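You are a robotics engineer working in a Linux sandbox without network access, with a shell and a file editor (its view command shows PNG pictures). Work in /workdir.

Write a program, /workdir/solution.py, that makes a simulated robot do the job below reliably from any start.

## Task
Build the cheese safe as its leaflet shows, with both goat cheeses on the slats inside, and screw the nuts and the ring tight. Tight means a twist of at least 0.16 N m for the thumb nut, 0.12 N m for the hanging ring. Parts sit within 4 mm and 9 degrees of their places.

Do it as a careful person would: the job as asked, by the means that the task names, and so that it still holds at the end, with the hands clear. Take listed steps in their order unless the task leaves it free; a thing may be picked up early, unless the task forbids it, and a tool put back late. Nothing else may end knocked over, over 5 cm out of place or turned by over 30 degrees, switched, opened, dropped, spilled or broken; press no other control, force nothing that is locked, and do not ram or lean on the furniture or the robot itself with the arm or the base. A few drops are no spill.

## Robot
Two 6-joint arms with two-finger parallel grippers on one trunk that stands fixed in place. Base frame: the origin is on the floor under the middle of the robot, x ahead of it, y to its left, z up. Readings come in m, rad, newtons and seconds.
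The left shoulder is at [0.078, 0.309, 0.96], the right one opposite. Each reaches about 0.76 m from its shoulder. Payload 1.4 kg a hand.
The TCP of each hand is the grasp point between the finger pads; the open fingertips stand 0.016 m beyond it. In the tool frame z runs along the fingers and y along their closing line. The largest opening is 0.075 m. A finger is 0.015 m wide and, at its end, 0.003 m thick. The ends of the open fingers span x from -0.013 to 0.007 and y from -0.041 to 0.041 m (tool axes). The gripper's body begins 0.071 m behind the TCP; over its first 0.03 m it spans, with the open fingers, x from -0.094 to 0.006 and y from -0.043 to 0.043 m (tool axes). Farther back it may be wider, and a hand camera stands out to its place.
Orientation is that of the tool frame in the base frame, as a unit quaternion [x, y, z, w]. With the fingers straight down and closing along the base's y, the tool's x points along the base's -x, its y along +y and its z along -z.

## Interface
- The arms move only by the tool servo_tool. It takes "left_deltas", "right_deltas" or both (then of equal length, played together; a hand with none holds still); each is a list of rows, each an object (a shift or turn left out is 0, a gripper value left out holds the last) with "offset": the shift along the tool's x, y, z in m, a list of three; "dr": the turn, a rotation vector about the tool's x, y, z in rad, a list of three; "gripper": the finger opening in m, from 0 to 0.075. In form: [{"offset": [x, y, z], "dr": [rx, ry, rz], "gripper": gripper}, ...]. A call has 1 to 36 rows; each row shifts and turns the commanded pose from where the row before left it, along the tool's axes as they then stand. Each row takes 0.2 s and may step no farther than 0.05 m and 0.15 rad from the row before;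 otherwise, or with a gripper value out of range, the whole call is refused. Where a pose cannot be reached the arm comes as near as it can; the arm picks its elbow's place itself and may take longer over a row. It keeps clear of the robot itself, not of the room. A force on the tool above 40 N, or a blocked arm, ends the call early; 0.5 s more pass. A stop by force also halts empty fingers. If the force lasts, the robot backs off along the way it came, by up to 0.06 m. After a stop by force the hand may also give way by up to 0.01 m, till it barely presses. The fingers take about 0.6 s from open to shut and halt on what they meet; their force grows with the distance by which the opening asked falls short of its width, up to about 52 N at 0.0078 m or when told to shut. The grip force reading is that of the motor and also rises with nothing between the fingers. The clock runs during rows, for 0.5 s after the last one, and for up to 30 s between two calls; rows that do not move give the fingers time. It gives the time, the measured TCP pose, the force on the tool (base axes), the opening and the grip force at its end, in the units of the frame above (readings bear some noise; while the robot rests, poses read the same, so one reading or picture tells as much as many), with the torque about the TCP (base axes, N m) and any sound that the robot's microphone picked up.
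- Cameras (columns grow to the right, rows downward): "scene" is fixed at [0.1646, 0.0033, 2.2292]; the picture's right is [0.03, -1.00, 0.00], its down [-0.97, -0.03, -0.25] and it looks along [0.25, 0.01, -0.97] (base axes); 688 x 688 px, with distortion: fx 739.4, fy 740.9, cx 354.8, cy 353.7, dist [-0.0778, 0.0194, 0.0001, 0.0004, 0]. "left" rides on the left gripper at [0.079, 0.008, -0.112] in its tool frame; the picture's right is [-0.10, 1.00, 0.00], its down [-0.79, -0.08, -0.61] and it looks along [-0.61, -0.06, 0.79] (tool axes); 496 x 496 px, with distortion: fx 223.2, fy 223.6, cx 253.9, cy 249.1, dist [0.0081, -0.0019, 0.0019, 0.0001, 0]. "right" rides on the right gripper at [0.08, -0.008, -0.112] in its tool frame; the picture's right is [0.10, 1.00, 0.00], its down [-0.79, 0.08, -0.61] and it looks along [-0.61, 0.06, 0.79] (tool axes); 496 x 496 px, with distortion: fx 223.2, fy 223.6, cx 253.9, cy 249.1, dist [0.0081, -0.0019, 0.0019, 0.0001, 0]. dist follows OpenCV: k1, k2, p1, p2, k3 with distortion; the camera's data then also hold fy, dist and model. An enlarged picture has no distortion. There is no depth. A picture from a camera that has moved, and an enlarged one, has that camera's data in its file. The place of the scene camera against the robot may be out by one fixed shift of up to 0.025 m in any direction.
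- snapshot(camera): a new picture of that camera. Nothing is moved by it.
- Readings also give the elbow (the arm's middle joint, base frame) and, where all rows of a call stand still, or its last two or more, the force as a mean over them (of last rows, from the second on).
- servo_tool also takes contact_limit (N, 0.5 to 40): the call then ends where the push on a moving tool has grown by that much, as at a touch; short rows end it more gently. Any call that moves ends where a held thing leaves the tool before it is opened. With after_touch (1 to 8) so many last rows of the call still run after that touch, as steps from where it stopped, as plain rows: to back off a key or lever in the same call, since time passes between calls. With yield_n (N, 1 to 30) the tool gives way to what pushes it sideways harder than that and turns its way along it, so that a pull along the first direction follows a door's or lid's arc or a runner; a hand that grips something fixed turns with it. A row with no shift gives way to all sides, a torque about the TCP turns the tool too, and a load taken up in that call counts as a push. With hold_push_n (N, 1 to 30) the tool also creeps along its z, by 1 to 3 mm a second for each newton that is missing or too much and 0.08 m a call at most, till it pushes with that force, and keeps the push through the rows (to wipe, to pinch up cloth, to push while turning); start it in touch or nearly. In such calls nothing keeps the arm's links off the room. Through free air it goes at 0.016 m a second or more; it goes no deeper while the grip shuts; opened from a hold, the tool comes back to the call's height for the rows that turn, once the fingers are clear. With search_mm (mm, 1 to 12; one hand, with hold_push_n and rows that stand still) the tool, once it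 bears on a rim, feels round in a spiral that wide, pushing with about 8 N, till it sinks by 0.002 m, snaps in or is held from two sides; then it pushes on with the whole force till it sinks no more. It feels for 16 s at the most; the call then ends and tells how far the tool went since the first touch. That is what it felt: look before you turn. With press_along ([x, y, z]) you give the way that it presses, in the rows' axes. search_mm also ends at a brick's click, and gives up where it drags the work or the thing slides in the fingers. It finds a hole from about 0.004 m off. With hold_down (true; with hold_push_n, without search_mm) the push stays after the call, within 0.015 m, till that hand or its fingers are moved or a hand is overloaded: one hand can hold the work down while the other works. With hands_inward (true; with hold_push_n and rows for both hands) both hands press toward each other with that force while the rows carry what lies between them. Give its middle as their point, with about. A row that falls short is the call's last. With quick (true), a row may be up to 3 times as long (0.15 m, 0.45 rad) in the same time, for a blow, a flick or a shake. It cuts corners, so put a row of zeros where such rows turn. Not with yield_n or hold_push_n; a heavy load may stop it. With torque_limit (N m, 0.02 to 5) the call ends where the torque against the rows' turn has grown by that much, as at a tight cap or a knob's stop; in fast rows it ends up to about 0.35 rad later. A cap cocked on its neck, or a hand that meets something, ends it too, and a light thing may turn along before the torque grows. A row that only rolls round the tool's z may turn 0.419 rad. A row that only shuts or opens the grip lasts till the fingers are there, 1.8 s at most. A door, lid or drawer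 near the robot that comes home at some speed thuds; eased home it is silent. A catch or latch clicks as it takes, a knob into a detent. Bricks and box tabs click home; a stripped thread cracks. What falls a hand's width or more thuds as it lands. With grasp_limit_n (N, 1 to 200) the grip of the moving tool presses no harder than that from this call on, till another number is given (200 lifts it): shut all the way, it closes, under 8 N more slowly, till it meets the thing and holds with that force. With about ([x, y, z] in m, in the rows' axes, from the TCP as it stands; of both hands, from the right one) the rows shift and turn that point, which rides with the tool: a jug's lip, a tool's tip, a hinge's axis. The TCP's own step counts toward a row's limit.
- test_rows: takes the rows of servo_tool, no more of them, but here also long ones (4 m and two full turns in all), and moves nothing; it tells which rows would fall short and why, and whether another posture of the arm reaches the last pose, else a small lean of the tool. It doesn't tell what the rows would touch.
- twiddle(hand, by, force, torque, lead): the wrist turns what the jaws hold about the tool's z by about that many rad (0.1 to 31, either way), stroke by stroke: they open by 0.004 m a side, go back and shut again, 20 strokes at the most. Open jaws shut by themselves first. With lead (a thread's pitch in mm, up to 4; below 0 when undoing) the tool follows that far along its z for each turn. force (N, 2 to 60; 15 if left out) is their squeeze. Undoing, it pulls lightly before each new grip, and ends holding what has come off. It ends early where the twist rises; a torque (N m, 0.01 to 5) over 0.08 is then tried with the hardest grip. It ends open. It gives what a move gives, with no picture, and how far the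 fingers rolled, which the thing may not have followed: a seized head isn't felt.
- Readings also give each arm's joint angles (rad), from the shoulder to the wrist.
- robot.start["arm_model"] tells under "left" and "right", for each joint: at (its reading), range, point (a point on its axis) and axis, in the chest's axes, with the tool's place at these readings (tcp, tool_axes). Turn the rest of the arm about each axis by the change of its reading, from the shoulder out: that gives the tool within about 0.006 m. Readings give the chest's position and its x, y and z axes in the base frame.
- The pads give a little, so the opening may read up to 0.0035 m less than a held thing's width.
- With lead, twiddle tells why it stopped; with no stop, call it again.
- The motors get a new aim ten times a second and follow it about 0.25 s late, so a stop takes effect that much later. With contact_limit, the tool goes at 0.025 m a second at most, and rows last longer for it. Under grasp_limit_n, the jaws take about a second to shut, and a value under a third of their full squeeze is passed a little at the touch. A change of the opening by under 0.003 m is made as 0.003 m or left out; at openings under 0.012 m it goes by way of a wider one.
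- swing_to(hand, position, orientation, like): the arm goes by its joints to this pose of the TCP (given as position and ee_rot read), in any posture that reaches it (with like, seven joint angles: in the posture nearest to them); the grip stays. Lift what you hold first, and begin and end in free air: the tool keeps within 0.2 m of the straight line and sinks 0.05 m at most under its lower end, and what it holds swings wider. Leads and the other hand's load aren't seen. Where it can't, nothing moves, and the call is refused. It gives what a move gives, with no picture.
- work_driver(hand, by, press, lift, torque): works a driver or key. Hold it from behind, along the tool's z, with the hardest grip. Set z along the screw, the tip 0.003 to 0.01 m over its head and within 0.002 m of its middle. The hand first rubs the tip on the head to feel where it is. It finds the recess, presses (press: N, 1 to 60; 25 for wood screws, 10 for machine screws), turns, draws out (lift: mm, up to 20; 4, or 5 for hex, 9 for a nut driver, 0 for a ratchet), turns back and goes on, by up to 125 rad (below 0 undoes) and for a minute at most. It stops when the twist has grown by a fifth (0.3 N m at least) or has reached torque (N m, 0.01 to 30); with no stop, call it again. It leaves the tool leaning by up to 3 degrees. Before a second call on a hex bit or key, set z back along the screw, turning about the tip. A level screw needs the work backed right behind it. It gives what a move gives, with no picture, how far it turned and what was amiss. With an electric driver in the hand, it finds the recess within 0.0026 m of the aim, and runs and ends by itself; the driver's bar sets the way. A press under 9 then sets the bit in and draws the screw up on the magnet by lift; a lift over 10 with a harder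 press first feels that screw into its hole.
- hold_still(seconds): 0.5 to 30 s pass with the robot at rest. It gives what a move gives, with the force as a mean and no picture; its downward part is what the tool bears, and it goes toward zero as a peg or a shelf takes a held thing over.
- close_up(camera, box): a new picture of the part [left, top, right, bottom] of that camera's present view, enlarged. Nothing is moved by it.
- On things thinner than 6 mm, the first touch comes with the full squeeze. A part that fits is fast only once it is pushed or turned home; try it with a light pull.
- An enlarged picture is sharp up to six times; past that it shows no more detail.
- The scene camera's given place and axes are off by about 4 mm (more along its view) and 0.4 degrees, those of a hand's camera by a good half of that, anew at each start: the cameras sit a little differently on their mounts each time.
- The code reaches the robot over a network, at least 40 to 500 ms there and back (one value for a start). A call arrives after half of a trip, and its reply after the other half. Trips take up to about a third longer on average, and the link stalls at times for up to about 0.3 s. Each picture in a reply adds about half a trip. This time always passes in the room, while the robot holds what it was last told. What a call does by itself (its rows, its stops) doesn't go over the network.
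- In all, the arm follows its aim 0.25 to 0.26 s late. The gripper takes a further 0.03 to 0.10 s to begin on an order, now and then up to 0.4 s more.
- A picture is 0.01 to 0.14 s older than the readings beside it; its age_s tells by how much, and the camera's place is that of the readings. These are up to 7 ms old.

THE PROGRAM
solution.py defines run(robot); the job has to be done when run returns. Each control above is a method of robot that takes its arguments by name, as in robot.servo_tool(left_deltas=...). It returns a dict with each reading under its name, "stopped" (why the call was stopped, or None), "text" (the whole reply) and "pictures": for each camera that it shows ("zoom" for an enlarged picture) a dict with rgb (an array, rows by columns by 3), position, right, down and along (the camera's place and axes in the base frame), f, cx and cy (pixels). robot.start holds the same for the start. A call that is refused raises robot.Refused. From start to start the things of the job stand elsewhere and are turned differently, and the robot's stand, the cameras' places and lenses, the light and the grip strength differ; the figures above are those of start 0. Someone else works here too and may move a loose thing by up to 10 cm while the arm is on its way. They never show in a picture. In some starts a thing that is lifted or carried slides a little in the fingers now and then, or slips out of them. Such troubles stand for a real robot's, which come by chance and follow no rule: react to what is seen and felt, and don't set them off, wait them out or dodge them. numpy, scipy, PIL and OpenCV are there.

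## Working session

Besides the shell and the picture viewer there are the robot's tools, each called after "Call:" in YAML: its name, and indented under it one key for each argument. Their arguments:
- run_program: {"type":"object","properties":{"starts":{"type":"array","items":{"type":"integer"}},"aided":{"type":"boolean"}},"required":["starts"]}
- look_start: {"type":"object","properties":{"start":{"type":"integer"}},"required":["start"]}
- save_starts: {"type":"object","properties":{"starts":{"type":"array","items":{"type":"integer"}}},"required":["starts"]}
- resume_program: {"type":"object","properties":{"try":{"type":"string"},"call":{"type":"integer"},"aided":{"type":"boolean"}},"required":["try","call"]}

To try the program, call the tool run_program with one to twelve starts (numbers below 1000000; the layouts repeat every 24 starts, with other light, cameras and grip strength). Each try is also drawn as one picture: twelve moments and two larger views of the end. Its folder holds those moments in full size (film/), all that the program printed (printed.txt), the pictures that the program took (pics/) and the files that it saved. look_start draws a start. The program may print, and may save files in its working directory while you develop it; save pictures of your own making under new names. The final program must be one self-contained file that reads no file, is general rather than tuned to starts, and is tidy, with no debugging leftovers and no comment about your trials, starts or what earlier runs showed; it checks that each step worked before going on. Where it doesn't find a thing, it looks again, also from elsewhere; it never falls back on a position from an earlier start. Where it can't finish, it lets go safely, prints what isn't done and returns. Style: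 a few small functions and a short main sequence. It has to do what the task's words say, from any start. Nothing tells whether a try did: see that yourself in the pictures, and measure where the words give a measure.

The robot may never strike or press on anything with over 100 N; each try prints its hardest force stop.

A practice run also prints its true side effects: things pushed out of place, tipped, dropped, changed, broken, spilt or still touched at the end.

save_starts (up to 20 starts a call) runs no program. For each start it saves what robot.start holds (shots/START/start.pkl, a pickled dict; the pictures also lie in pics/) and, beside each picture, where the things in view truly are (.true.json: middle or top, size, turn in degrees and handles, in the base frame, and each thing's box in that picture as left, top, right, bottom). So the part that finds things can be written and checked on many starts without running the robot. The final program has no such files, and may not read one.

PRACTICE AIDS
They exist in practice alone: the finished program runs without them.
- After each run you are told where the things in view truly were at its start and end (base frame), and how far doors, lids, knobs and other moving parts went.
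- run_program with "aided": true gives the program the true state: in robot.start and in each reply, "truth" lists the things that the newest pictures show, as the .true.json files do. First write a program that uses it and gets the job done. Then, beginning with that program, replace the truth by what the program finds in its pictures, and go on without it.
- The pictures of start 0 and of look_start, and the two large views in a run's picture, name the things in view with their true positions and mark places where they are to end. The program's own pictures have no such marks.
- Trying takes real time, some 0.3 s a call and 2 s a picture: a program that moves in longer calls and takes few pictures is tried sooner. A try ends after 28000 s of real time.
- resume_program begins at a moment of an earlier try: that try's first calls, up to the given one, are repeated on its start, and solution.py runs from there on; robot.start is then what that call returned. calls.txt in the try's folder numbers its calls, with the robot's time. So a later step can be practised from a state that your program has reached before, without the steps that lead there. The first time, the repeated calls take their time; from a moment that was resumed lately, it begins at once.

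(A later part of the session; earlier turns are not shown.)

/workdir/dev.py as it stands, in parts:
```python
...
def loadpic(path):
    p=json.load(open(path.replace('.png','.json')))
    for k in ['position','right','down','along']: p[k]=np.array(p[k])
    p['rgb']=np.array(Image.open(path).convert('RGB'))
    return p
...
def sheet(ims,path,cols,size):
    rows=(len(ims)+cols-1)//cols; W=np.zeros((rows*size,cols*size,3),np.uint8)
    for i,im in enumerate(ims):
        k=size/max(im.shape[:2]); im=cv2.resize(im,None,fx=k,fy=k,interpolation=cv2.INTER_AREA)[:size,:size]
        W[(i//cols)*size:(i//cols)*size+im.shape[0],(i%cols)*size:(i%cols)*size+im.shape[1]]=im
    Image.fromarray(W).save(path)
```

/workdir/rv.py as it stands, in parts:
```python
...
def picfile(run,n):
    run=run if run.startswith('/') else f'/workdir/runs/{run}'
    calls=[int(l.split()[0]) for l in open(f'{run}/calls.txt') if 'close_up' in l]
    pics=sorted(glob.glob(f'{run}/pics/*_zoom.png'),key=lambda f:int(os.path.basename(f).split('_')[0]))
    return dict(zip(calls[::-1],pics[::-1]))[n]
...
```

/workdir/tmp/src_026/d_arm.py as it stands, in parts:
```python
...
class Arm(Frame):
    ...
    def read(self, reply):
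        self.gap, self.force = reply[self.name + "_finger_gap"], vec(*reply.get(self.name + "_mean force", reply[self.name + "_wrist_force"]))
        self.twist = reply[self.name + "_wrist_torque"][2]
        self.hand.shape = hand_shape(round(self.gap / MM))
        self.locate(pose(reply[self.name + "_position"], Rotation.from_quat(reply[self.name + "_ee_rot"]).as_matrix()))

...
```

```bash
cd /workdir; cat src/k_base.py src/l_screw.py src/m_fetch.py src/y_job.py src/z_main.py
```

```text
# ---------------------------------------------------------------- bringing the base within reach

def work_place(cell, y):
    """The arms reach over the safe only when it stands near the table's edge."""
    yaw = yaw_of(cell.base.T)
    return flat(max(cell.edge + 0.097, min(cell.base.p[0], 0.41)), np.clip(y, -0.22, 0.12), yaw - wrap(yaw, np.pi))


def on_the_table(cell):
    return [part for kind in SEATS if kind != "panel" for part in cell.loose(kind)]


def in_the_way(cell, goal):
    poses = np.array([between(cell.base.T, goal, share) for share in np.linspace(0, 1, 12)])
    return [part for part in on_the_table(cell) if gaps(cell.base.shape, poses[1:], [part]).min() < 0.008]


def aside_leg(cell, part, base):
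    """The carry to a free place from which a part can later be fitted."""
    return first_leg(cell, [part], [Spot(cell, part, base @ seat, ABOVE[part.kind]) for seat in SEATS[part.kind]], direct=False)


def put_aside(cell, parts, base):
    """Moves one of these parts to a free place."""
    for part in parts:
        if leg := aside_leg(cell, part, base):
            take(cell, leg)
            return set_down(cell, leg.arm, leg.target)
    raise Failed("no way to clear the ground")


def rod_holds(cell, goal):
    """For each arm, a hold on the near rod on its side that lasts all the way to the goal."""
    choices = []
    for arm in cell.arms:
        rod = max(CORNERS, key=lambda corner: cell.base.T[:3, :3] @ corner @ (-1, arm.side, 0)) * 78.1 * MM + 0.112 * EZ
        tools = np.array([heading_pose(carry(cell.base.T, rod), -arm.side * heading * DEG, pitch * DEG) @ pose(-6 * MM * EZ)
                          for heading in range(25, 80, 8) for pitch in range(0, 60, 6)])
        holds = inverse(cell.base.T) @ tools
        ways = arm.posture(np.array([shifted(tools, HOVER * EZ), tools, goal @ holds]))
        off_middle = (arm.side * (tools[:, 1, :3] @ hand_shape(32).corners.T + tools[:, 1, 3:] - cell.base.p[1])).min(1)
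        cost = tightness(leeway(ways).min(0), 0.15) + 0.5 * (1 + tools[:, 2, 2]) + 2 * np.exp(-off_middle / 0.012)
        for postures in ways[1:]:
            cost += tightness(clearance(arm, postures, [body for body in cell.things if body is not cell.base] + cell.trunk, hand_shape(32)), 6 * MM)
        if not np.isfinite(cost.min()):
            raise Failed("no way to take hold of the base")
        choices.append(holds[cost.argmin()])
    return choices


def drag_base(cell, goal):
    """Slides the base along the table by its two near rods."""
    base, holds = cell.base, dict(zip(cell.arms, rod_holds(cell, goal)))
    cell.make_room(cell.arms[0], [base.T @ holds[cell.arms[0]]])
    for arm, hold in holds.items():
        look = functools.partial(cell.expect, [arm.camera], [base])
        cell.jostle(base)
        come_down(cell, arm, lambda: base.T @ hold, HOVER, 0.032, look, spread(3, 4))
        line_up(cell, arm, lambda: base.T @ hold, look, spread(1.2, 3), 2)
    cell.send({arm: [dict(gripper=0.0), {}] for arm in holds}, grasp_limit_n=200)
    if min(arm.gap for arm in holds) < 2 * MM:
        raise Failed("the fingers missed a rod")
    for _ in range(3):
        start, count = base.T, int(np.abs(difference(base.T, goal) / spread(12, 3)).max()) + 1
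        ways = {arm: [between(start, goal, k / count) @ inverse(start) @ arm.T for k in range(1, count + 1)] for arm in holds}
        stopped = cell.send({arm: arm.rows(arm.posture(np.array(way))) + [{}, {}] for arm, way in ways.items()})
        middles = [(arm.T @ inverse(hold))[:2, 3] for arm, hold in holds.items()]
        cell.belief.put(base, flat(*np.mean(middles, 0), yaw_of(start if stopped else goal)), None, on_table(5, 2))
        cell.expect([arm.camera for arm in holds] + [cell.scene], [base])
        trace("dragged", difference(goal, base.T) / spread(1, 1))
        if stopped or np.linalg.norm(base.p - goal[:3, 3]) < 4 * MM:
            break
    cell.send({arm: [dict(gripper=0.022)] for arm in holds})
    cell.jostle(base)
    for arm in holds:
        draw_back(cell, arm, 0.05)


def bring_base(cell, y):
    """Clears the way and slides the base to the work place. Tells whether it stands there."""
    empty_hands(cell)
    goal = work_place(cell, y)
    cell.kept_free = [Body("room", shifted(goal, 0.1 * EX), shape=KEPT_FREE)]
    if cell.base.p[0] < max(goal[0, 3] + 0.008, 0.44) and np.abs(difference(cell.base.T, goal) / spread(35, 10)).max() < 1:
        return True
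    if parts := in_the_way(cell, goal):
        put_aside(cell, parts, goal)
    else:
        drag_base(cell, goal)
    return False


# ---------------------------------------------------------------- screwing

LEAD = MM / (2 * np.pi)
HEADINGS = 48
# The width across which a part is turned, and the turn after which it can be taken in the same way again.
KNURL = dict(nut=(24 * MM, 1e-6), ring=(35.5 * MM, np.pi / 2))
# The twist at which a stroke ends (N m), and the squeeze under which the pads slip on a nut at about that twist (N).
TIGHT, SLIPPING_GRIP = 0.3, 40


def turning_room(cell, part, T):
    """The spot of a part on its thread, and by arm, heading and grip how far the tool can turn clockwise there."""
    spot = Spot(cell, part, T, 0.008, turns=yaws(HEADINGS))
    spot.check()
    free = spot.costs - spot.dislike < 2.2
    return spot, (np.cumprod([np.roll(free, k, 1) for k in range(HEADINGS)], 0).sum(0) - 1) * 2 * np.pi / HEADINGS


def seat_spot(cell, part, T):
    """The spot at a seat. On a thread, grips count for more the farther they can turn."""
    if part.kind not in KNURL:
        return Spot(cell, part, T, ABOVE[part.kind])
    spot = Spot(cell, part, T, ABOVE[part.kind], turns=yaws(HEADINGS))
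    spot.check()
    room = turning_room(cell, part, T)[1]
    spot.costs += 4 * np.exp(-room / 1.2) + np.where(room < 0.5, np.inf, 0)
    return spot


def axis_of(cell, part):
    return cell.base.T @ pose((inverse(cell.base.T) @ part.T)[:3, 3])


def swing(cell, arm, axis, tool, angle, speed=1.0, gap=None, **options):
    """Turns the tool clockwise about an upright axis, sinking as the thread does. Tells why it was stopped."""
    shares = np.linspace(0, 1, int(abs(angle) / (0.122 * speed)) + 2)[1:]
    tools = [shifted(turn(-share * angle * EZ, axis[:3, 3]) @ tool, -share * angle * LEAD * EZ) for share in shares]
    return cell.send({arm: [dict(gripper=gap)] * (gap is not None) + arm.rows(arm.posture(np.array(tools))) + [{}, {}]}, **options)


def plan_strokes(cell, part):
    """The arm, the first hold and the span of the longest stroke; an arm that is near has the advantage."""
    axis, (width, period) = axis_of(cell, part), KNURL[part.kind]
    spot, room = turning_room(cell, part, axis)
    near = np.array([np.linalg.norm(arm.p - part.p) < 0.07 for arm in cell.arms])[:, None, None]
    worth = np.minimum(room, 3.6) + 0.01 * room - 0.6 * spot.dislike + 0.5 * near
    usable = np.isclose(spot.grips.widths, width) & (room > period + 0.3)
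    if not usable.any():
        raise Failed(f"no room to turn the {part.kind}")
    number, heading, grip = np.unravel_index(np.where(usable, worth, -np.inf).argmax(), room.shape)
    arm, tool = cell.arms[number], spot.tools[heading, grip]
    trace("strokes", arm.name, room[number, heading, grip] / DEG, "pitch", np.arccos(min(1, -tool[2, 2])) / DEG)
    span = room[number, heading, grip]
    return SimpleNamespace(part=part, arm=arm, hold=inverse(axis) @ tool, span=span, period=period * (1 + (span > 2 * period + 0.05)),
                           gap=width + 13 * MM, done=None)


def reach_back(cell, plan):
    """Brings the open fingers round the part, as far back in the stroke as they can take it."""
    arm, part = plan.arm, plan.part

    def skip():
        closing = inverse(part.T) @ axis_of(cell, part) @ plan.hold
        return np.arctan2(-closing[0, 1], closing[1, 1]) % plan.period

    def look():
        cell.expect([arm.camera], [part, cell.base], carry(part.T, part.shape.middle + 0.035 * np.array(CORNERS)))

    def wanted():
        return axis_of(cell, part) @ turn(-(done + wrap(skip() - done, plan.period)) * EZ) @ plan.hold

    done = skip()
    if plan.done is None:
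        cell.make_room(arm, [axis_of(cell, part) @ turn(-share * plan.span * EZ) @ plan.hold for share in (0, 0.3, 0.7, 1)])
        come_down(cell, arm, wanted, 0.6 * part.shape.high[2] + 0.016, plan.gap, look, spread(3, 3))
    elif swing(cell, arm, axis_of(cell, part), axis_of(cell, part) @ turn(-plan.done * EZ) @ plan.hold, done - plan.done, gap=plan.gap):
        raise Failed(f"the {arm.name} arm was stopped")
    cell.jostle(cell.base)
    line_up(cell, arm, wanted, look, spread(1.3, 3), 2)
    plan.done = done


def stroke(cell, plan, force, speed, most=np.inf, **options):
    """Grips the part and turns it by one stroke. Gives the angle, and whether the twist stopped it."""
    arm, part = plan.arm, plan.part
    reach_back(cell, plan)
    cell.send({arm: [dict(gripper=0.0)]}, grasp_limit_n=force)
    if arm.gap < 3 * MM:
        raise Failed(f"the fingers missed the {part.kind}")
    gap, before, axis, angle = arm.gap, arm.T, axis_of(cell, part), min(plan.span - plan.done, most)
    stopped = swing(cell, arm, axis, axis @ turn(-plan.done * EZ) @ plan.hold, angle, speed, **options)
    angle += wrap(-yaw_of(arm.T @ inverse(before)) - angle + 1.5) - 1.5
    plan.done += angle
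    note_turned(cell, arm, part, angle)
    trace("stroke", part.kind, force, angle / DEG, "twist", arm.twist, "height", height_of(part) * 1e3, "turns", part.turns, (stopped or "")[:30])
    return angle, bool(stopped) and arm.gap > gap - 4 * MM


def height_of(part):
    """How far a part on its thread stands over its seat."""
    return part.local[2, 3] - SEATS[part.kind][part.seat][2, 3]


def note_turned(cell, arm, part, angle):
    """Lets the part follow the stroke. A ring that is not held by its rim lies flat between the fingers."""
    part.turns += angle / (2 * np.pi)
    sink, slip = np.clip(height_of(part), 0, max(angle, 0) * LEAD), 0
    if part.kind == "ring" and arm.gap < 28 * MM:
        closing = (inverse(part.T) @ arm.T)[:2, 1]
        slip = wrap(np.arctan2(-closing[0], closing[1]) + angle, np.pi)
    cell.belief.relabel(part, pose(-sink * EZ, rotation((slip - angle) * EZ)))
    cell.belief.loosen(part, spread((0.15, 0.15, 0.4), (0.2, 0.2, 3)))


def start_thread(cell, arm, seat):
    """Sets the held part on its thread, gives it a first turn and lets it go."""
    part = arm.held
    over, look = offer(cell, arm, seat)
    lower(cell, arm, over, look, 11 * MM, 5 * MM, True)
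    tool = over(5 * MM) @ inverse(part.local)
    way = arm.posture(np.array([turn(-angle * EZ, over(0)[:3, 3]) @ tool for angle in np.arange(0, 3.6, 0.1)]))
    others = [body for body in cell.things if body is not part] + cell.trunk
    free = (leeway(way) > 0.08) & (clearance(arm, way, others, arm.hand.shape) > MM)
    cell.make_room(arm, np.r_[[tool], arm.tool(way[free])])
    angle = 0.1 * max(np.cumprod(free).sum() - 1, 0)
    swing(cell, arm, over(0), tool, angle)
    trace("started", angle / DEG)
    let_go(cell, arm)
    cell.belief.put(part, over(6 * MM) @ turn(-angle * EZ), cell.base, spread((0.7, 0.7, 1), (1, 1, 4)))
    part.turns = angle / (2 * np.pi)


def screw_down(cell, part):
    """Runs a part down its thread with a light grip, then turns it with the hardest one till the twist stops it twice."""
    plan, stops, most = plan_strokes(cell, part), 0, part.turns + 9
    for _ in range(70):
        hard = stops or height_of(part) < 2.4 * MM or part.turns > 4.6
        angle, stopped = stroke(cell, plan, *((200, 0.6) if hard else (10, 1.0)), torque_limit=TIGHT)
        stops = (stops + 1 if angle < 12 * DEG else 1) if stopped else 0
        part.tight = stops >= 2 and height_of(part) < 2.8 * MM
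        if part.tight or stops > 4 or part.turns > most:
            break
    if part.tight and part.kind == "nut":
        stroke(cell, plan, SLIPPING_GRIP, 0.4, 30 * DEG)
    open_and_rise(cell, plan.arm, part)
    if not part.tight:
        raise Failed(f"the {part.kind} does not come tight")



# ---------------------------------------------------------------- fetching parts that are hard to get at

def is_awkward(cell, part, T, base):
    """Whether no hand could well take a part at this pose when its turn comes, with the safe at the pose base."""
    later = list(SEATS)[list(SEATS).index(part.kind) + 1:]
    things = [body for body in cell.things if body.kind in ("rack", "leaflet") or body.kind == "panel" and "panel" in later]
    safe = Body("base", base, shape=None if "post" in later else WHOLE_SAFE)
    return Spot(cell, part, T).check(things + [safe]).cost.min() > 5


def awkward_parts(cell, base):
    return [part for part in on_the_table(cell) if is_awkward(cell, part, part.T, base)]


def blockers(cell, part):
    """The loose parts that keep the hands from this one, the worst first."""
    def cost_without(gone):
        return Spot(cell, part, part.T).check([body for body in cell.things if body not in gone]).cost.min()

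    near = [other for other in on_the_table(cell) if other is not part and np.linalg.norm(other.p - part.p) < 0.2]
    return sorted(near, key=lambda other: (cost_without([other]), np.linalg.norm(other.p - part.p))) if cost_without(near) < 5 < cost_without([]) else []


def rough_leg(cell, post):
    """The carry of a standing post to a free place by a pinch at its very top, from any side."""
    places = [carry(post.T, post.shape.middle), *free_places(cell, post)]
    source, *rests = [Spot(cell, post, flat(*place[:2]), 0.012, turns=yaws(48), pinches=grips("peg")) for place in places]
    chain, _ = cheapest_chain([source], [], rests)
    leg = chain and leg_between(cell, *chain, [])
    if leg:
        leg.width = 26 * MM
    return leg


def far_out(cell, T):
    return min(np.linalg.norm((T[:3, 3] - arm.shoulder)[:2]) for arm in cell.arms)


def sweeps(cell, part, slat):
    """Spots at which a slat lies behind a part, ready to push it to where it can be taken or at least nearer; each with its push."""
    middle, corners = carry(part.T, part.shape.middle), carry(part.T, part.shape.corners)
    others, spots = [body for body in cell.things if body is not part and body is not slat], []
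    for heading, offset in itertools.product(np.arange(0, 360, 10) * DEG, (-0.042, 0.042)):
        way = rotation(heading * EZ) @ EX
        start = flat(*(middle - (((middle - corners) @ way).max() + 13 * MM) * way)[:2], heading + np.pi / 2, TABLE_Z + 3 * MM) @ pose(offset * EX)
        for length in (0.04, 0.07, 0.1):
            push, end = (length + 7 * MM) * way, shifted(part.T, length * way)
            spot, last = Spot(cell, slat, start, 0.025), Spot(cell, slat, shifted(start, push), 0.025)
            swept = [(shape, np.array([shifted(T, share * push) for share in np.linspace(0, 1, 8)])) for shape, T in ((slat.shape, start), (part.shape, part.T))]
            if (spot.rough + last.rough).min() == np.inf or end[0, 3] < cell.edge + 0.025 or min(gaps(*sweep, others).min() for sweep in swept) < 4 * MM:
                break
            gain = far_out(cell, part.T) - far_out(cell, end)
            rest = min(Spot(cell, part, end).check().cost.min(), 10 - 100 * gain if gain > 0.015 and far_out(cell, end) > 0.65 else np.inf)
            if rest < 10:
                spot.check().costs += last.check().costs + 20 * length + 2 * rest
                spot.push = push
                spots.append(spot)
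    return spots


def rake(cell, part):
    """Pushes a part towards where a hand can take it, with the side of a slat."""
    slats = [slat for slat in cell.loose("slat") if slat is not part]
    spots = sweeps(cell, part, slats[0]) if slats else []
    leg = spots and first_leg(cell, slats, spots)
    if not leg:
        raise Failed(f"no way to get at a {part.kind}")
    arm, slat, start = leg.arm, leg.part, shifted(leg.target, -part.p)
    take(cell, leg)
    if leg.goal is None:
        return set_down(cell, arm, leg.target)
    look = functools.partial(cell.expect, [arm.camera, cell.scene], [slat, part])
    cell.park(cell.other(arm))
    come_down(cell, arm, lambda: shifted(start, part.p) @ inverse(slat.local), 0.025, None, look, spread(2, 1))
    cell.slide(arm, shifted(arm.T, spots[leg.goal].push), 0.2)
    cell.belief.put(part, shifted(part.T, spots[leg.goal].push * 0.9), None, on_table(8, 8))
    draw_back(cell, arm, 0.03)
    empty_hands(cell)
    take_stock(cell)


def fetch(cell, parts):
    """One step that brings one of these parts to a better place: by a proper grip, a rough one, by making room, or with a rake."""
    part = parts[RANDOM.integers(len(parts))]
    if leg := aside_leg(cell, part, cell.base.T):
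        take(cell, leg)
        set_down(cell, leg.arm, leg.target)
    elif others := blockers(cell, part):
        put_aside(cell, others, cell.base.T)
    elif leg := part.kind == "post" and abs(part.T[2, 2]) > 0.95 and rough_leg(cell, part):
        take(cell, leg)
        check_load(cell, leg.arm)
        empty_hands(cell)
    else:
        rake(cell, part)


def fetch_awkward(cell):
    """Works on a part that would be hard to get at later. Tells whether there is none."""
    empty_hands(cell)
    if parts := awkward_parts(cell, cell.base.T):
        fetch(cell, parts)
    return not parts


# ---------------------------------------------------------------- the job

def advance(cell, kind):
    """One step with a part of this kind: a carry to its seat or to a better place to take it from, or screwing it down."""
    if kind in KNURL and (started := [part for part in cell.safe if part.kind == kind and not part.tight]):
        return screw_down(cell, started[0])
    holder = next((arm for arm in cell.arms if arm.held), None)
    parts = [holder.held] if holder else cell.loose(kind)
    if not parts:
        raise Failed(f"a {kind} is not found")
    ends = [seat_spot(cell, parts[0], cell.base.T @ SEATS[kind][k]) for k in open_seats(cell, kind) if parts[0].kind == kind]
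    leg = held_leg(cell, holder, ends) if holder else first_leg(cell, parts, ends)
    if leg is None:
        return fetch(cell, parts)
    seat = inverse(cell.base.T) @ leg.target
    if not holder:
        take(cell, leg)
    if leg.goal is None:
        return set_down(cell, leg.arm, leg.target)
    (start_thread if kind in KNURL else insert)(cell, leg.arm, seat)
    cell.expect([leg.arm.camera], [leg.part, cell.base], carry(leg.part.T, leg.part.shape.corners * 1.3))
    trace("seated", kind, difference(seat, leg.part.local) / spread(1, 1))
    if not note_seated(cell, leg.part):
        raise Failed(f"the {kind} is not in its seat")


def undone(cell):
    """The kinds of parts that are still to be fitted, in the leaflet's order."""
    done = [part.kind for part in cell.safe if part.tight or part.kind not in KNURL]
    return [kind for kind in SEATS if done.count(kind) < len(SEATS[kind])]


def check_load(cell, arm):
    part, arm.held.merit = arm.held, 2.0
    points = np.r_[carry(part.T, part.shape.corners * 1.3), arm.p + 0.03 * np.array(CORNERS)]
    if not cell.find_in_hand([arm.camera.zoom(points, 0.6), cell.scene.zoom(points, 0.17)], part):
        raise Failed(f"the {part.kind} is not seen in the hand")


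def free_hands(cell):
    """Takes the hands away from what they touch, and finds out what they still hold."""
    for arm in cell.arms:
        arm.mishaps, arm.errand = arm.mishaps + [arm.errand] * (arm.errand is not None), None
        if arm.has_lost:
            part, arm.held = arm.held, None
            cell.belief.attach(part, None)
            cell.things.remove(part)
        if arm.held:
            draw_back(cell, arm, lift_of(cell, arm.held))
            check_load(cell, arm)
        elif clearance(arm, arm.q[None], cell.things + missing(cell))[0] < 0.015:
            cell.send({arm: [dict(gripper=min(arm.gap + 12 * MM, 0.075))]})
            draw_back(cell, arm, 0.05)


def persist(cell, step, *details, tries=8):
    """Repeats a step till it tells that its work is done. After a step that went wrong, first finds out anew where everything is."""
    failures = 0
    for _ in range(150):
        try:
            if cell.upset:
                free_hands(cell)
                take_stock(cell)
            for arm in cell.arms:
                arm.errand = None
            done = step(cell, *details)
            failures, cell.upset = 0, False
        except cell.troubles as trouble:
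            trace("trouble", repr(trouble))
            done, failures, cell.upset = False, failures + 1, True
            if failures == tries:
                raise Failed(trouble) from trouble
        if not cell.upset: trace("step", cell, step.__name__, undone(cell)[:1])
        if done:
            return
    raise Failed("the work makes no headway")


def lay_out(cell):
    """Brings the base within reach, and all parts. Where the base is in the way of that, it goes to one side."""
    for y in cell.base.p[1] + vec(0, 0.09, -0.07):
        with contextlib.suppress(Failed):
            persist(cell, bring_base, y)
            return persist(cell, fetch_awkward, tries=3)


def build(cell):
    """Does the next step of the leaflet. Tells whether all are done."""
    for kind in undone(cell)[:1]:
        advance(cell, kind)
    return not undone(cell)


def lower_and_leave(cell):
    """Leaves what a hand still holds on whatever lies under it, and takes the arms away."""
    for arm in cell.arms:
        if arm.held:
            way = arm.line(shifted(arm.T, -0.4 * EZ), spacing=2 * MM)
            free = (clearance(arm, way, cell.obstacles(arm)) > 0) & (leeway(way) > 0)
            cell.move(arm, way[:np.cumprod(free).sum() + 1], 0.3)
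            let_go(cell, arm)
        cell.park(arm)


def stand_clear(cell):
    for step in [free_hands] * cell.upset + [empty_hands, lower_and_leave]:
        with contextlib.suppress(*cell.troubles):
            step(cell)



def run(robot):
    cell = Cell(robot)
    try:
        persist(cell, first_survey, tries=3)
        lay_out(cell)
        persist(cell, build)
        print("The cheese safe is built.")
    except Failed as trouble:
        print(f"Giving up: {trouble}. Not done: {', '.join(undone(cell))}.")
    stand_clear(cell)
```

```bash
cd /workdir; cat devhead.py; cat xlib.py; cat m1.py; cat rv.py; cat dbg.sh; for s in 104 106 109; do echo == $s; grep -n -i "trouble\|gone\|relocated nut\|confirm nut\|find nut\|leg nut" runs/030_start$s/log.txt | cut -c1-220 | head -50; done
```

```text
import pickle, time, os, sys, traceback
np.set_printoptions(precision=1, suppress=True, linewidth=170)
class Counted:
    def __init__(s, robot, n=0): s.r, s.n, s.t, s.truth = robot, n, 0, None; s.start, s.Refused = robot.start, robot.Refused
    def __getattr__(s, name):
        def call(**k):
            r = getattr(s.r, name)(**k); s.n += 1; s.t = r.get('time_s', s.t); s.last = r
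            if r.get('truth'): s.truth = r['truth']
            return r
        return call
DEV = SimpleNamespace(robot=None, t0=time.time(), log=None, cell=None)
def dev_overlay(view, bodies, allb):
    im = np.ascontiguousarray(view.rgb).copy()
    for b in bodies:
        if not len(b.shape.marks) or not in_view(view, b): continue
        n, pix, nor, s = visible_marks(view, b, allb)
        for u, nn in zip(pix, nor):
            t = np.array([nn[1], -nn[0]]) * 1.5
            cv2.line(im, tuple(int(v * 16) for v in u - t), tuple(int(v * 16) for v in u + t), (0, 255, 0), 1, cv2.LINE_AA, 4)
    return im
def dump_state(cell):
    fr = cell.belief.frames; num = lambda f: None if f is None else fr.index(f)
    return dict(P=cell.belief.P.copy(), edge=cell.edge, ends=cell.ends, things=[num(b) for b in cell.things], kept=[b.T for b in cell.kept_free],
        frames=[dict(local=f.local, parent=num(f.parent), kind=getattr(f, 'kind', None), held=num(getattr(f, 'held', None)), nominal=getattr(f, 'nominal', None),
                     **{k: getattr(f, k) for k in ('seat', 'merit', 'grooves', 'white', 'errors', 'read_q', 'reading', 'aim', 'gap', 'width', 'force', 'tight', 'turns', 'mishaps') if hasattr(f, k)}) for f in fr])
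def load_state(cell, st):
    B = cell.belief
    while len(B.frames) < len(st['frames']):
        cell.stock.append(B.add(Body('panel', np.eye(4)), spread(1, 1)))
        for b in cell.stock:
            if b.kind == 'rack': b.shape = EMPTY_RACK
    fr = B.frames; get = lambda k: None if k is None else fr[k]
    B.P = st['P'].copy(); cell.floor.local = flat(st['edge'], 0); cell.edge = st['edge']; cell.ends = st.get('ends', (-.7, .5)); cell.things = [fr[k] for k in st['things']]
    cell.kept_free = [Body('room', T, shape=KEPT_FREE) for T in st['kept']]
    for f, d in zip(fr, st['frames']):
        vars(f).update({k: v for k, v in d.items() if k not in ('parent', 'held', 'kind', 'nominal')}); f.parent = get(d['parent'])
        if isinstance(f, Camera): f.nominal = d['nominal']
        if isinstance(f, Arm):
            f.held = get(d['held']); f.terms = f.error_terms(f.read_q); f.hand.shape = hand_shape(round(f.gap / MM)); f.nudge(0)
def trace(tag, *a):
    if DEV.robot is None: return
    n = DEV.robot.n
    if DEV.log is None: DEV.log = open('log.txt', 'w'); os.makedirs('dbg', exist_ok=True)
    def fmt(x): return '%.3g' % x if isinstance(x, (float, np.floating)) else str(x)
    if tag == 'sent':
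        rows, r = a
        a = [f"{arm.name[0]}{len(o)} F{np.round(arm.force).astype(int)} g{arm.gap*1e3:.1f}" for arm, o in rows.items()] + [r['stopped'] or '']
        extra = [l for l in r['text'].split('\n') if 'sound' in l.lower() or 'hear' in l.lower() or 'micro' in l.lower() or 'reach' in l.lower()]
        a += extra
    if tag == 'before':
        pickle.dump((dump_state(a[0]), [v.camera.name for v in a[1]], [a[0].belief.frames.index(b) for b in a[2]]), open(f'dbg/pre{n}.pkl', 'wb')); return
    if tag == 'look':
        cell, views, subjects, scores, widen = a; allb = cell.bodies()
        ims = [cv2.resize(dev_overlay(v, cell.things, allb), (496, 496), interpolation=cv2.INTER_AREA) for v in views]
        cv2.imwrite(f'dbg/{n:04d}{"w" * os.path.exists(f"dbg/{n:04d}.jpg")}.jpg', np.hstack(ims)[..., ::-1])
        a = ['+'.join(v.camera.name[0] for v in views)] + ['%s %.2f' % (b.kind, -1 if s is None else s) for b, s in zip(subjects, scores)][:8] + ['W'] * widen
    if tag == 'trouble':
        pickle.dump(dump_state(DEV.cell), open(f'dbg/trouble{n}.pkl', 'wb'))
        if not a[0].startswith('Failed'): DEV.log.write(traceback.format_exc())
    if tag == 'step':
        pickle.dump(dump_state(a[0]), open(f'dbg/step{n}.pkl', 'wb')); a = a[1:]
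    line = '%d t%.0f r%.0f %s %s' % (n, DEV.robot.t, time.time() - DEV.t0, tag, ' '.join(map(fmt, a)))
    DEV.log.write(line + '\n'); DEV.log.flush()
    DEV.troubles = getattr(DEV, 'troubles', []) + [a[0]] * (tag == 'trouble')
    if tag == 'end' or tag == 'trouble' and len(DEV.troubles) <= 7: print(line[:130])
    if tag == 'trouble' and (len(DEV.troubles) > 22 or DEV.troubles[-5:] == [a[0]] * 5): raise RuntimeError('dev abort')
def tell(tag, part, arm):
    t = DEV.robot.truth or []
    t = t['things'] if isinstance(t, dict) else t
    near = [x for x in t if np.linalg.norm(vec(*x['centre'])[:2] - part.p[:2]) < 0.02 and ('nut' in x['name'] or 'ring' in x['name'])]
    roof = [x for x in t if 'roof' in x['name']]
    trace(tag, (inverse(DEV.cell.base.T) @ part.T)[:3, 3] * 1e3, 'base', DEV.cell.base.p * 1e3, [{k: v for k, v in x.items() if k not in ('box', 'name', 'size')} for x in near], [(x['centre'], x['yaw']) for x in roof])
def resumed(robot, n, run):
    import glob
    run = glob.glob(f'/workdir/runs/{run}*')[0]
    start = run + '/start.pkl' if os.path.exists(run + '/start.pkl') else f'/workdir/shots/{int(run.split("start")[1]) % 24}/start.pkl'
    DEV.robot = robot = Counted(robot, n); robot.start = pickle.load(open(start, 'rb')); pickle.dump(robot.start, open('start.pkl', 'wb'))
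    cell = DEV.cell = Cell(robot); load_state(cell, pickle.load(open(glob.glob(f'{run}/dbg/step{n}.pkl') and f'{run}/dbg/step{n}.pkl' or f'{run}/dbg/trouble{n}.pkl', 'rb')))
    cell.send({arm: [{}] for arm in cell.arms}); return cell

def job(cell, *stages):
    try:
        for stage in stages: stage(cell)
        trace('end', 'DONE')
    except Failed as trouble:
        trace('end', 'FAILED', trouble, undone(cell))
    except Exception as e:
        DEV.log.write(traceback.format_exc()); trace('end', 'CRASH', repr(e))
    stand_clear(cell)
def s_survey(cell):
    persist(cell, first_survey, tries=3); trace('step', cell, 'surveyed', [b.kind for b in missing(cell)])
def s_lay(cell):
    lay_out(cell); trace('step', cell, 'laid out', cell.base.p * 1e3)
def s_build(cell): persist(cell, build)
def run(robot):
    pickle.dump(robot.start, open('start.pkl', 'wb'))
    DEV.robot = robot = Counted(robot); cell = DEV.cell = Cell(robot)
    job(cell, s_survey, s_lay, s_build)
# offline access to a run: exec(open('/workdir/rv.py').read()); cell,views,subjects=reopen(run,n)
exec(open('/workdir/dev.py').read()); _t=trace; exec(open('/workdir/devhead.py').read()); trace=_t
def new_cell(run): return Cell(SimpleNamespace(start=pickle.load(open(run+'/start.pkl' if os.path.exists(run+'/start.pkl') else f'/workdir/shots/{int(run.split("start")[1])%24}/start.pkl','rb')),Refused=Failed))
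def picfile(run,n):
    run=run if run.startswith('/') else f'/workdir/runs/{run}'
    calls=[int(l.split()[0]) for l in open(f'{run}/calls.txt') if 'close_up' in l]
    pics=sorted(glob.glob(f'{run}/pics/*_zoom.png'),key=lambda f:int(os.path.basename(f).split('_')[0]))
    return dict(zip(calls[::-1],pics[::-1]))[n]
def reopen(run,n):
    run=glob.glob(f'/workdir/runs/{run}')[0]; cell=new_cell(run)
    if os.path.exists(f'{run}/dbg/pre{n}.pkl'):
        st,names,subs=pickle.load(open(f'{run}/dbg/pre{n}.pkl','rb')); load_state(cell,st)
        cams={c.name:c for c in [cell.scene]+[a.camera for a in cell.arms]}
        views=[View(loadpic(picfile(run,n-len(names)+1+k)),cams[c]) for k,c in enumerate(names)]
        return cell,views,[cell.belief.frames[k] for k in subs]
    load_state(cell,pickle.load(open(f'{run}/dbg/step{n}.pkl','rb'))); return cell,None,None
#!/bin/bash
# dbg.sh run cols n1 n2 ... -> tmp/a.png from overlay jpgs
cd /workdir; python3 - "$@" <<'P'
import sys,cv2,numpy as np,glob
run,cols=sys.argv[1],int(sys.argv[2]); T=[]
for n in sys.argv[3:]:
    r=run
    if ':' in n: r,n=n.split(':')
    im=cv2.imread(f'runs/{r}/dbg/{int(n.rstrip("w")):04d}{"w"*n.endswith("w")}.jpg')
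    for k in range(im.shape[1]//496):
        t=im[:,k*496:k*496+496].copy(); cv2.putText(t,n,(5,22),0,.7,(0,255,255),2); T.append(t)
T+=[T[0]*0]*(-len(T)%cols)
cv2.imwrite('tmp/a.png',np.vstack([np.hstack(T[i:i+cols]) for i in range(0,len(T),cols)]))
P
== 104
31:18 t10 r70 confirm nut 1.55
32:18 t10 r70 find nut 0.69
33:19 t10 r72 confirm nut 1.57
34:19 t10 r72 find nut 0.67
35:20 t10 r74 confirm nut 1.41
36:20 t10 r74 find nut 0.6
37:21 t10 r75 confirm nut 1.57
38:21 t10 r75 find nut 0.58
766:547 t1184 r1263 leg nut right True 3.5 pitch 26 26
939:666 t1544 r1554 leg nut left True 3.7 pitch 34 34
1135:800 t1909 r1851 leg nut right True 2 pitch 0 0
1142:804 t1935 r1860 trouble Failed('the nut is not where it should be')
1146:807 t1942 r1865 gone nut [ 534.5 -387.6  739.8]
1148:810 t1942 r1869 confirm nut 1.67
1149:810 t1942 r1869 find nut 0.71
1174:813 t1954 r1884 relocated nut 1.73 1.7 1.73 1.7 1.28 0.849 1.11 0.889 1.03 0.958 1 0.864 1.17 1.03 1.15 1.19 1.08 0.927 1.07 0.837 1.75 1.56
1176:814 t1970 r1901 leg nut right True 2.3 pitch 4 4
1335:929 t2296 r2126 leg nut right False 4 pitch 41 49
1356:943 t2336 r2150 leg nut right True 4.4 pitch 41 49
1399:974 t2409 r2205 trouble Failed('the nut is not in its seat')
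1587:1105 t2846 r2704 trouble Failed('the nut does not come tight')
1736:1211 t3249 r3042 trouble Failed('the nut does not come tight')
1904:1328 t3665 r3407 trouble Failed('the nut does not come tight')
2106:1471 t4113 r3833 trouble Failed('the nut does not come tight')
2292:1603 t4552 r4198 trouble Failed('the nut does not come tight')
2315:    trace("trouble", repr(trouble))
2318:    if tag == 'trouble' and (len(DEV.troubles) > 22 or DEV.troubles[-5:] == [a[0]] * 5): raise RuntimeError('dev abort')
== 106
31:18 t9 r51 confirm nut 1.55
32:18 t9 r51 find nut 0.56
33:19 t9 r53 confirm nut 1.59
34:19 t9 r53 find nut 0.55
35:20 t9 r55 confirm nut 1.51
36:20 t9 r55 find nut 0.54
37:21 t9 r66 confirm nut 1.48
38:21 t9 r66 find nut 0.49
103:68 t141 r173 leg nut right False 1.6 pitch 0 0
109:71 t148 r180 trouble Failed('the nut is not where it should be')
128:88 t159 r205 gone nut [429.6 -89.4 739.9]
141:96 t159 r225 confirm nut 1.47
142:96 t159 r225 find nut 0.48
167:99 t176 r245 relocated nut 1.86 1.66 1.85 1.66 1.13 1.18 0.967 1 0.941 0.66 0.953 0.74 1.05 0.981 1.04 0.863 0.933 0.576 0.741 0.866 1.89 1.61
169:100 t190 r250 leg nut right False 1.6 pitch 0 0
189:113 t214 r276 leg nut left False 3.7 pitch 49 41
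232:124 t246 r317 relocated nut 1.44 1.43 1.43 1.14 1.42 1.25 1.19 1.13 1.25 0.8 1.25 0.85 1.14 0.566 1.18 0.648 1.03 0.281 1.43 1.42 1.43 1.45 1.44 1.24 1.41 1.35
939:605 t1088 r1461 leg nut right True 3 pitch 12 11
1097:714 t1390 r1732 leg nut right True 3.6 pitch 30 30
1306:857 t1704 r2005 leg nut right True 1.9 pitch 0 0
1469:971 t1998 r2217 leg nut left True 4.1 pitch 37 52
1515:984 t2035 r2269 relocated nut 1.39 1.41 1.44 1.09 1.49 1.42 1.27 0.808 1.41 0.891 1.26 1 1.22 0.717 1.11 0.543 1.07 0.579 1.41 1.41 1.4 1.43 1.41 1.43 1.42 1.46
1691:1105 t2444 r2595 trouble Failed('the nut does not come tight')
1869:1233 t2817 r2917 trouble Failed('the nut does not come tight')
2066:1374 t3202 r3225 trouble Failed('the nut does not come tight')
2229:1487 t3566 r3518 trouble Failed('the nut does not come tight')
2411:1617 t3941 r3850 trouble Failed('the nut does not come tight')
2434:    trace("trouble", repr(trouble))
2437:    if tag == 'trouble' and (len(DEV.troubles) > 22 or DEV.troubles[-5:] == [a[0]] * 5): raise RuntimeError('dev abort')
== 109
35:20 t9 r77 confirm nut 1.8
36:20 t9 r77 find nut 0.61
37:21 t9 r78 confirm nut 1.64
38:21 t9 r78 find nut 0.59
49:27 t9 r108 confirm nut 1.53
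50:27 t9 r108 find nut 0.58
51:28 t9 r110 confirm nut 1.68
52:28 t9 r110 find nut 0.5
118:70 t119 r194 leg nut left False 1.6 pitch 0 0
133:81 t144 r206 trouble Failed('the nut has slipped out')
163:106 t154 r243 confirm nut 1.65
164:106 t154 r243 find nut 0.62
189:109 t169 r274 relocated nut 1.72 1.67 1.71 1.66 1.36 0.886 1.27 0.833 1.17 0.911 1.24 1.15 1.15 1.18 0.95 0.886 1.23 1.12 1.21 0.974 1.78 1.52
191:110 t190 r284 leg nut right False 3.6 pitch 49 41
235:122 t216 r318 relocated nut 1.4 1.4 1.17 1.05 1.4 1.08 1.15 1.11 1.4 0.684 1.23 0.971 1.12 0.503 1.24 0.923 1.05 0.00932 1.39 1.32 1.4 1.39 1.4 0.984 1.41 1
985:637 t1138 r1460 leg nut right True 2.9 pitch 15 15
1147:749 t1444 r1737 leg nut left True 3.4 pitch 23 22
1343:886 t1765 r1993 leg nut right True 1.9 pitch 0 0
1500:998 t2070 r2209 leg nut right True 4.6 pitch 41 49
1543:1031 t2126 r2255 trouble Failed('the nut is not in its seat')
1550:1035 t2135 r2269 leg nut left True 2 pitch 0 0
1569:1044 t2160 r2283 trouble Failed('the fingers missed the nut')
1579:1050 t2168 r2299 leg nut left True 2.2 pitch 8 7
1594:1057 t2194 r2313 trouble Failed('the fingers missed the nut')
1604:1063 t2202 r2329 leg nut left True 2.3 pitch 8 7
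1620:1072 t2228 r2341 trouble Failed('the fingers missed the nut')
1630:1078 t2237 r2358 leg nut right True 2.5 pitch 14 15
1649:1088 t2264 r2370 trouble Failed('the fingers missed the nut')
1659:1094 t2274 r2385 leg nut left True 2.5 pitch 11 11
1677:1103 t2299 r2397 trouble Failed('the fingers missed the nut')
1701:    trace("trouble", repr(trouble))
1704:    if tag == 'trouble' and (len(DEV.troubles) > 22 or DEV.troubles[-5:] == [a[0]] * 5): raise RuntimeError('dev abort')
```

```bash
cd /workdir; cat dev.py | head -60; cat tmp/t19.py; sed -n 1146,1178p runs/030_start104/log.txt | cut -c1-200; sed -n 1335,1400p runs/030_start104/log.txt | cut -c1-200
```

```text
import json, pickle, glob, sys, os, time
TRACE=[]
def trace(*a): TRACE.append(a)
for _f in sorted(glob.glob('/workdir/src/[a-y]_*.py')): exec(compile(open(_f).read(),_f,'exec'))
from PIL import Image
np.set_printoptions(precision=4,suppress=True,linewidth=160)
def loadpic(path):
    p=json.load(open(path.replace('.png','.json')))
    for k in ['position','right','down','along']: p[k]=np.array(p[k])
    p['rgb']=np.array(Image.open(path).convert('RGB'))
    return p
KIND={'grooved post':'post','gauze panel':'panel','oak slat':'slat','small goat cheese':'cheese','cheese safe roof':'roof','thumb nut':'nut'}
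def truth_bodies(things):
    out=[]
    for t in things:
        k=KIND.get(t['name'])
        if k: out.append(Body(k,flat(*t['centre'][:2],t['yaw']*DEG+(np.pi/2 if k=='slat' else 0),t['foot_top_z'][0])))
    return out
def overlay(view,bodies,pairs=None,k=1,allb=None,mask=False):
    im=cv2.resize(np.ascontiguousarray(view.rgb),None,fx=k,fy=k,interpolation=cv2.INTER_CUBIC)
    def px(u): return tuple(int(v) for v in ((u+0.5)*k-0.5)*16)
    if mask:
        o=render(view,allb or bodies,2)[3]; m=np.array([b.kind in('robot','rack') for b in (allb or bodies)]+[False])[o]
        cs=cv2.findContours(cv2.resize(m.astype(np.uint8),im.shape[:2]),cv2.RETR_LIST,cv2.CHAIN_APPROX_NONE)[0]; cv2.drawContours(im,cs,-1,(255,255,0),1)
    for b in bodies:
        if b.kind=='robot' or not len(b.shape.marks): continue
        n,pix,nor,s=visible_marks(view,b,allb or bodies)
        for u,nn in zip(pix,nor):
            t=np.array([nn[1],-nn[0]])*2/k
            cv2.line(im,px(u-t),px(u+t),(0,255,0),1,cv2.LINE_AA,4)
    return im
def sheet(ims,path,cols,size):
    rows=(len(ims)+cols-1)//cols; W=np.zeros((rows*size,cols*size,3),np.uint8)
    for i,im in enumerate(ims):
        k=size/max(im.shape[:2]); im=cv2.resize(im,None,fx=k,fy=k,interpolation=cv2.INTER_AREA)[:size,:size]
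        W[(i//cols)*size:(i//cols)*size+im.shape[0],(i%cols)*size:(i%cols)*size+im.shape[1]]=im
    Image.fromarray(W).save(path)
exec(open('/workdir/rv.py').read())
def st(run,n,tag='trouble'):
    run=f'/workdir/runs/{run}'; cell=new_cell(run); load_state(cell,pickle.load(open(f'{run}/dbg/{tag}{n}.pkl','rb'))); return cell
def show(cell): print('edge %.3f'%cell.edge,' '.join('%s(%.2f,%.2f)'%(b.kind,*b.p[:2]) for b in cell.things if b.kind!='panel'),'missing',[b.kind for b in missing(cell)])
if __name__=='__main__':
  cell=st('022_start31',161); show(cell); goal=work_place(cell,cell.base.p[1])
  for arm in cell.arms:
        rod = max(CORNERS, key=lambda corner: cell.base.T[:3, :3] @ corner @ (-1, arm.side, 0)) * 78.1 * MM + 0.112 * EZ
        tools = np.array([heading_pose(carry(cell.base.T, rod), -arm.side * heading * DEG, pitch * DEG) @ pose(-6 * MM * EZ) for heading in range(25, 80, 8) for pitch in range(0, 60, 6)])
        holds = inverse(cell.base.T) @ tools
        ways = arm.posture(np.array([shifted(tools, HOVER * EZ), tools, goal @ holds]))
        ok=leeway(ways).min(0)>.0225; print(arm.name,ok.sum())
        for b in cell.things+[cell.chest]:
            if b is cell.base: continue
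            c=np.minimum(*[clearance(arm,p,[b],hand_shape(25)) for p in ways[1:]])
            if (c[ok]<.001).any(): print('  ',b.kind,b.p[:2].round(2).tolist(),(c[ok]<.001).sum())
  cell=st('022_start47',93); show(cell); print(cell.base.p*1e3,[(b.kind,(b.p[:2]*1e3).tolist()) for b in in_the_way(cell,work_place(cell,cell.base.p[1]))])
807 t1942 r1865 gone nut [ 534.5 -387.6  739.8]
808 t1942 r1866 look s ring 1.76
810 t1942 r1869 confirm nut 1.67
810 t1942 r1869 find nut 0.71
811 t1954 r1871 sent r23 F[-1  1  0] g38.8 
813 t1954 r1873 look r+s nut 1.68
813 t1954 r1874 look r+s nut 1.73
813 t1954 r1874 look r+s nut 1.70
813 t1954 r1875 look r+s nut 1.73
813 t1954 r1875 look r+s nut 1.70
813 t1954 r1876 look r+s nut 1.28
813 t1954 r1876 look r+s nut 0.85
813 t1954 r1877 look r+s nut 1.11
813 t1954 r1877 look r+s nut 0.89
813 t1954 r1877 look r+s nut 1.03
813 t1954 r1877 look r+s nut 0.96
813 t1954 r1878 look r+s nut 1.00
813 t1954 r1878 look r+s nut 0.86
813 t1954 r1879 look r+s nut 1.17
813 t1954 r1879 look r+s nut 1.03
813 t1954 r1880 look r+s nut 1.15
813 t1954 r1880 look r+s nut 1.19
813 t1954 r1881 look r+s nut 1.08
813 t1954 r1881 look r+s nut 0.93
813 t1954 r1882 look r+s nut 1.07
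813 t1954 r1883 look r+s nut 0.84
813 t1954 r1883 look r+s nut 1.75
813 t1954 r1884 look r+s nut 1.56
813 t1954 r1884 relocated nut 1.73 1.7 1.73 1.7 1.28 0.849 1.11 0.889 1.03 0.958 1 0.864 1.17 1.03 1.15 1.19 1.08 0.927 1.07 0.837 1.75 1.56
814 t1970 r1887 sent r23 F[ 0  2 -2] g38.8 
814 t1970 r1901 leg nut right True 2.3 pitch 4 4
815 t1989 r1906 sent r24 F[-5  0  1] g38.8 
816 t1989 r1906 look r nut 1.64
929 t2296 r2126 leg nut right False 4 pitch 41 49
930 t2309 r2129 sent l25 F[-1 -1 -2] g34.3 
931 t2317 r2131 sent r35 F[-3  2  1] g38.4 
932 t2317 r2132 look r nut 1.17
932 t2317 r2132 look r nut 1.26
932 t2317 r2132 shifted nut
932 t2317 r2132 line up [-2.1 -3.8  3.3 -0.2  0.5  0.7]
933 t2320 r2133 sent r5 F[-1  1  1] g38.4 
934 t2320 r2134 look r nut 1.35
934 t2320 r2134 line up [-0.2 -0.5  1.4  0.8  0.6 -0.6]
935 t2322 r2134 sent r2 F[0 0 1] g22.4 
936 t2324 r2135 sent r5 F[ 2 -1 -1] g22.4 
937 t2329 r2138 sent r20 F[-2 -1  1] g22.4 
939 t2329 r2140 look r+s nut 1.78
939 t2329 r2140 look r+s nut 1.78
940 t2333 r2141 sent r6 F[ 0 -1  1] g22.4 
941 t2334 r2142 sent r1 F[0 0 1] g34.3 
942 t2336 r2142 sent r4 F[ 2  0 -1] g34.3 
943 t2336 r2143 look r nut 1.61
943 t2336 r2143 look r nut 1.50
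943 t2336 r2143 step build ['nut']
943 t2336 r2150 leg nut right True 4.4 pitch 41 49
944 t2348 r2152 sent r17 F[-2  1  1] g39.4 
945 t2348 r2153 look r nut 1.31
945 t2348 r2153 look r nut 1.35
945 t2348 r2153 line up [ 1.9 -0.2  3.9 -0.5  0.7  0.9]
946 t2351 r2154 sent r5 F[ 0 -1  7] g39.4 
947 t2351 r2154 look r nut 1.33
947 t2351 r2154 line up [-0.3 -0.9  4.4 -0.   0.2  0.1]
948 t2353 r2155 sent r3 F[ 2 -2  7] g39.4 
949 t2353 r2156 look r nut 1.35
949 t2353 r2156 line up [-0.4 -1.   4.5  0.   0.4  0.1]
950 t2355 r2156 sent r3 F[ 1 -2 11] g39.4 
951 t2356 r2157 sent r2 F[ 1 -3 10] g22.1 
952 t2358 r2157 sent r5 F[ 0  0 -2] g22.1 
953 t2367 r2162 sent r35 F[-2 -1  1] g22.1 
954 t2372 r2165 sent l22 F[-1  0  0] g34.3 
956 t2372 r2167 look r+l nut 1.67 base 1.49
956 t2372 r2169 look r+l nut 1.71 base 1.48
956 t2372 r2170 look r+l nut 1.66 base 1.44
956 t2372 r2170 line up [-0.2  3.7  3.  -0.4 -0.1 -0.2]
957 t2378 r2172 sent r3 F[-1 -2  1] g22.4 
959 t2378 r2174 look r+l nut 1.70 base 1.43
959 t2378 r2174 line up [-1.3  3.3  2.1  0.3  0.2  0. ]
960 t2382 r2176 sent r3 F[0 0 1] g22.1 
962 t2382 r2179 look r+l nut 1.68 base 1.46
962 t2382 r2179 line up [-0.7  2.3  2.2  0.1  0.3 -0.1]
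963 t2386 r2180 sent r3 F[0 0 0] g22.1 
965 t2386 r2184 look r+l nut 1.67 base 1.45
965 t2386 r2184 line up [ 0.2  2.1  2.4  0.1  0.3 -0.2]
966 t2390 r2185 sent r3 F[0 0 0] g22.1 
967 t2394 r2187 sent r16 F[-2 -1  0] g22.1 
969 t2394 r2191 look r+l nut 1.75 base 1.46
969 t2394 r2191 lowered nut 0.005 [-0.  -1.6 -1.  -0.4 -0.3  0. ] [-1.7 -1.  -0.3]
970 t2401 r2194 sent l22 F[-1 -2 -2] g34.3 
971 t2406 r2198 sent r18 F[-2 -4  0] g22.1 
971 t2406 r2198 started 109
972 t2407 r2198 sent r1 F[-1 -3  0] g34.3 
973 t2409 r2199 sent r4 F[ 0  0 -1] g34.3 
974 t2409 r2201 look r nut 1.11 base 1.10
974 t2409 r2203 look r nut 1.41 base 1.07
974 t2409 r2203 shifted nut
974 t2409 r2205 look r nut 1.42 base 1.09
974 t2409 r2205 seated nut [ -14.1   -0.5    5.     0.3   -0.3 -109.2]
974 t2409 r2205 trouble Failed('the nut is not in its seat')
975 t2414 r2206 sent r1 F[0 2 0] g46.2 
```

```bash
cd /workdir; cat > tmp/t36.py <<'E'
exec(open('/workdir/rv.py').read())
ims=[]
for a in sys.argv[2:]:
    r,n=a.split(':'); r=os.path.basename(glob.glob(f'/workdir/runs/{r}')[0])
    ims.append(loadpic(picfile(r,int(n)))['rgb'])
sheet(ims,'/workdir/tmp/a.png',int(sys.argv[1]),496)
E
python3 tmp/t36.py 4 030_start104:812 030_start104:813 030_start106:98 030_start106:99 030_start109:108 030_start109:109 030_start104:955 030_start104:956
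```

```text
(no output)
```

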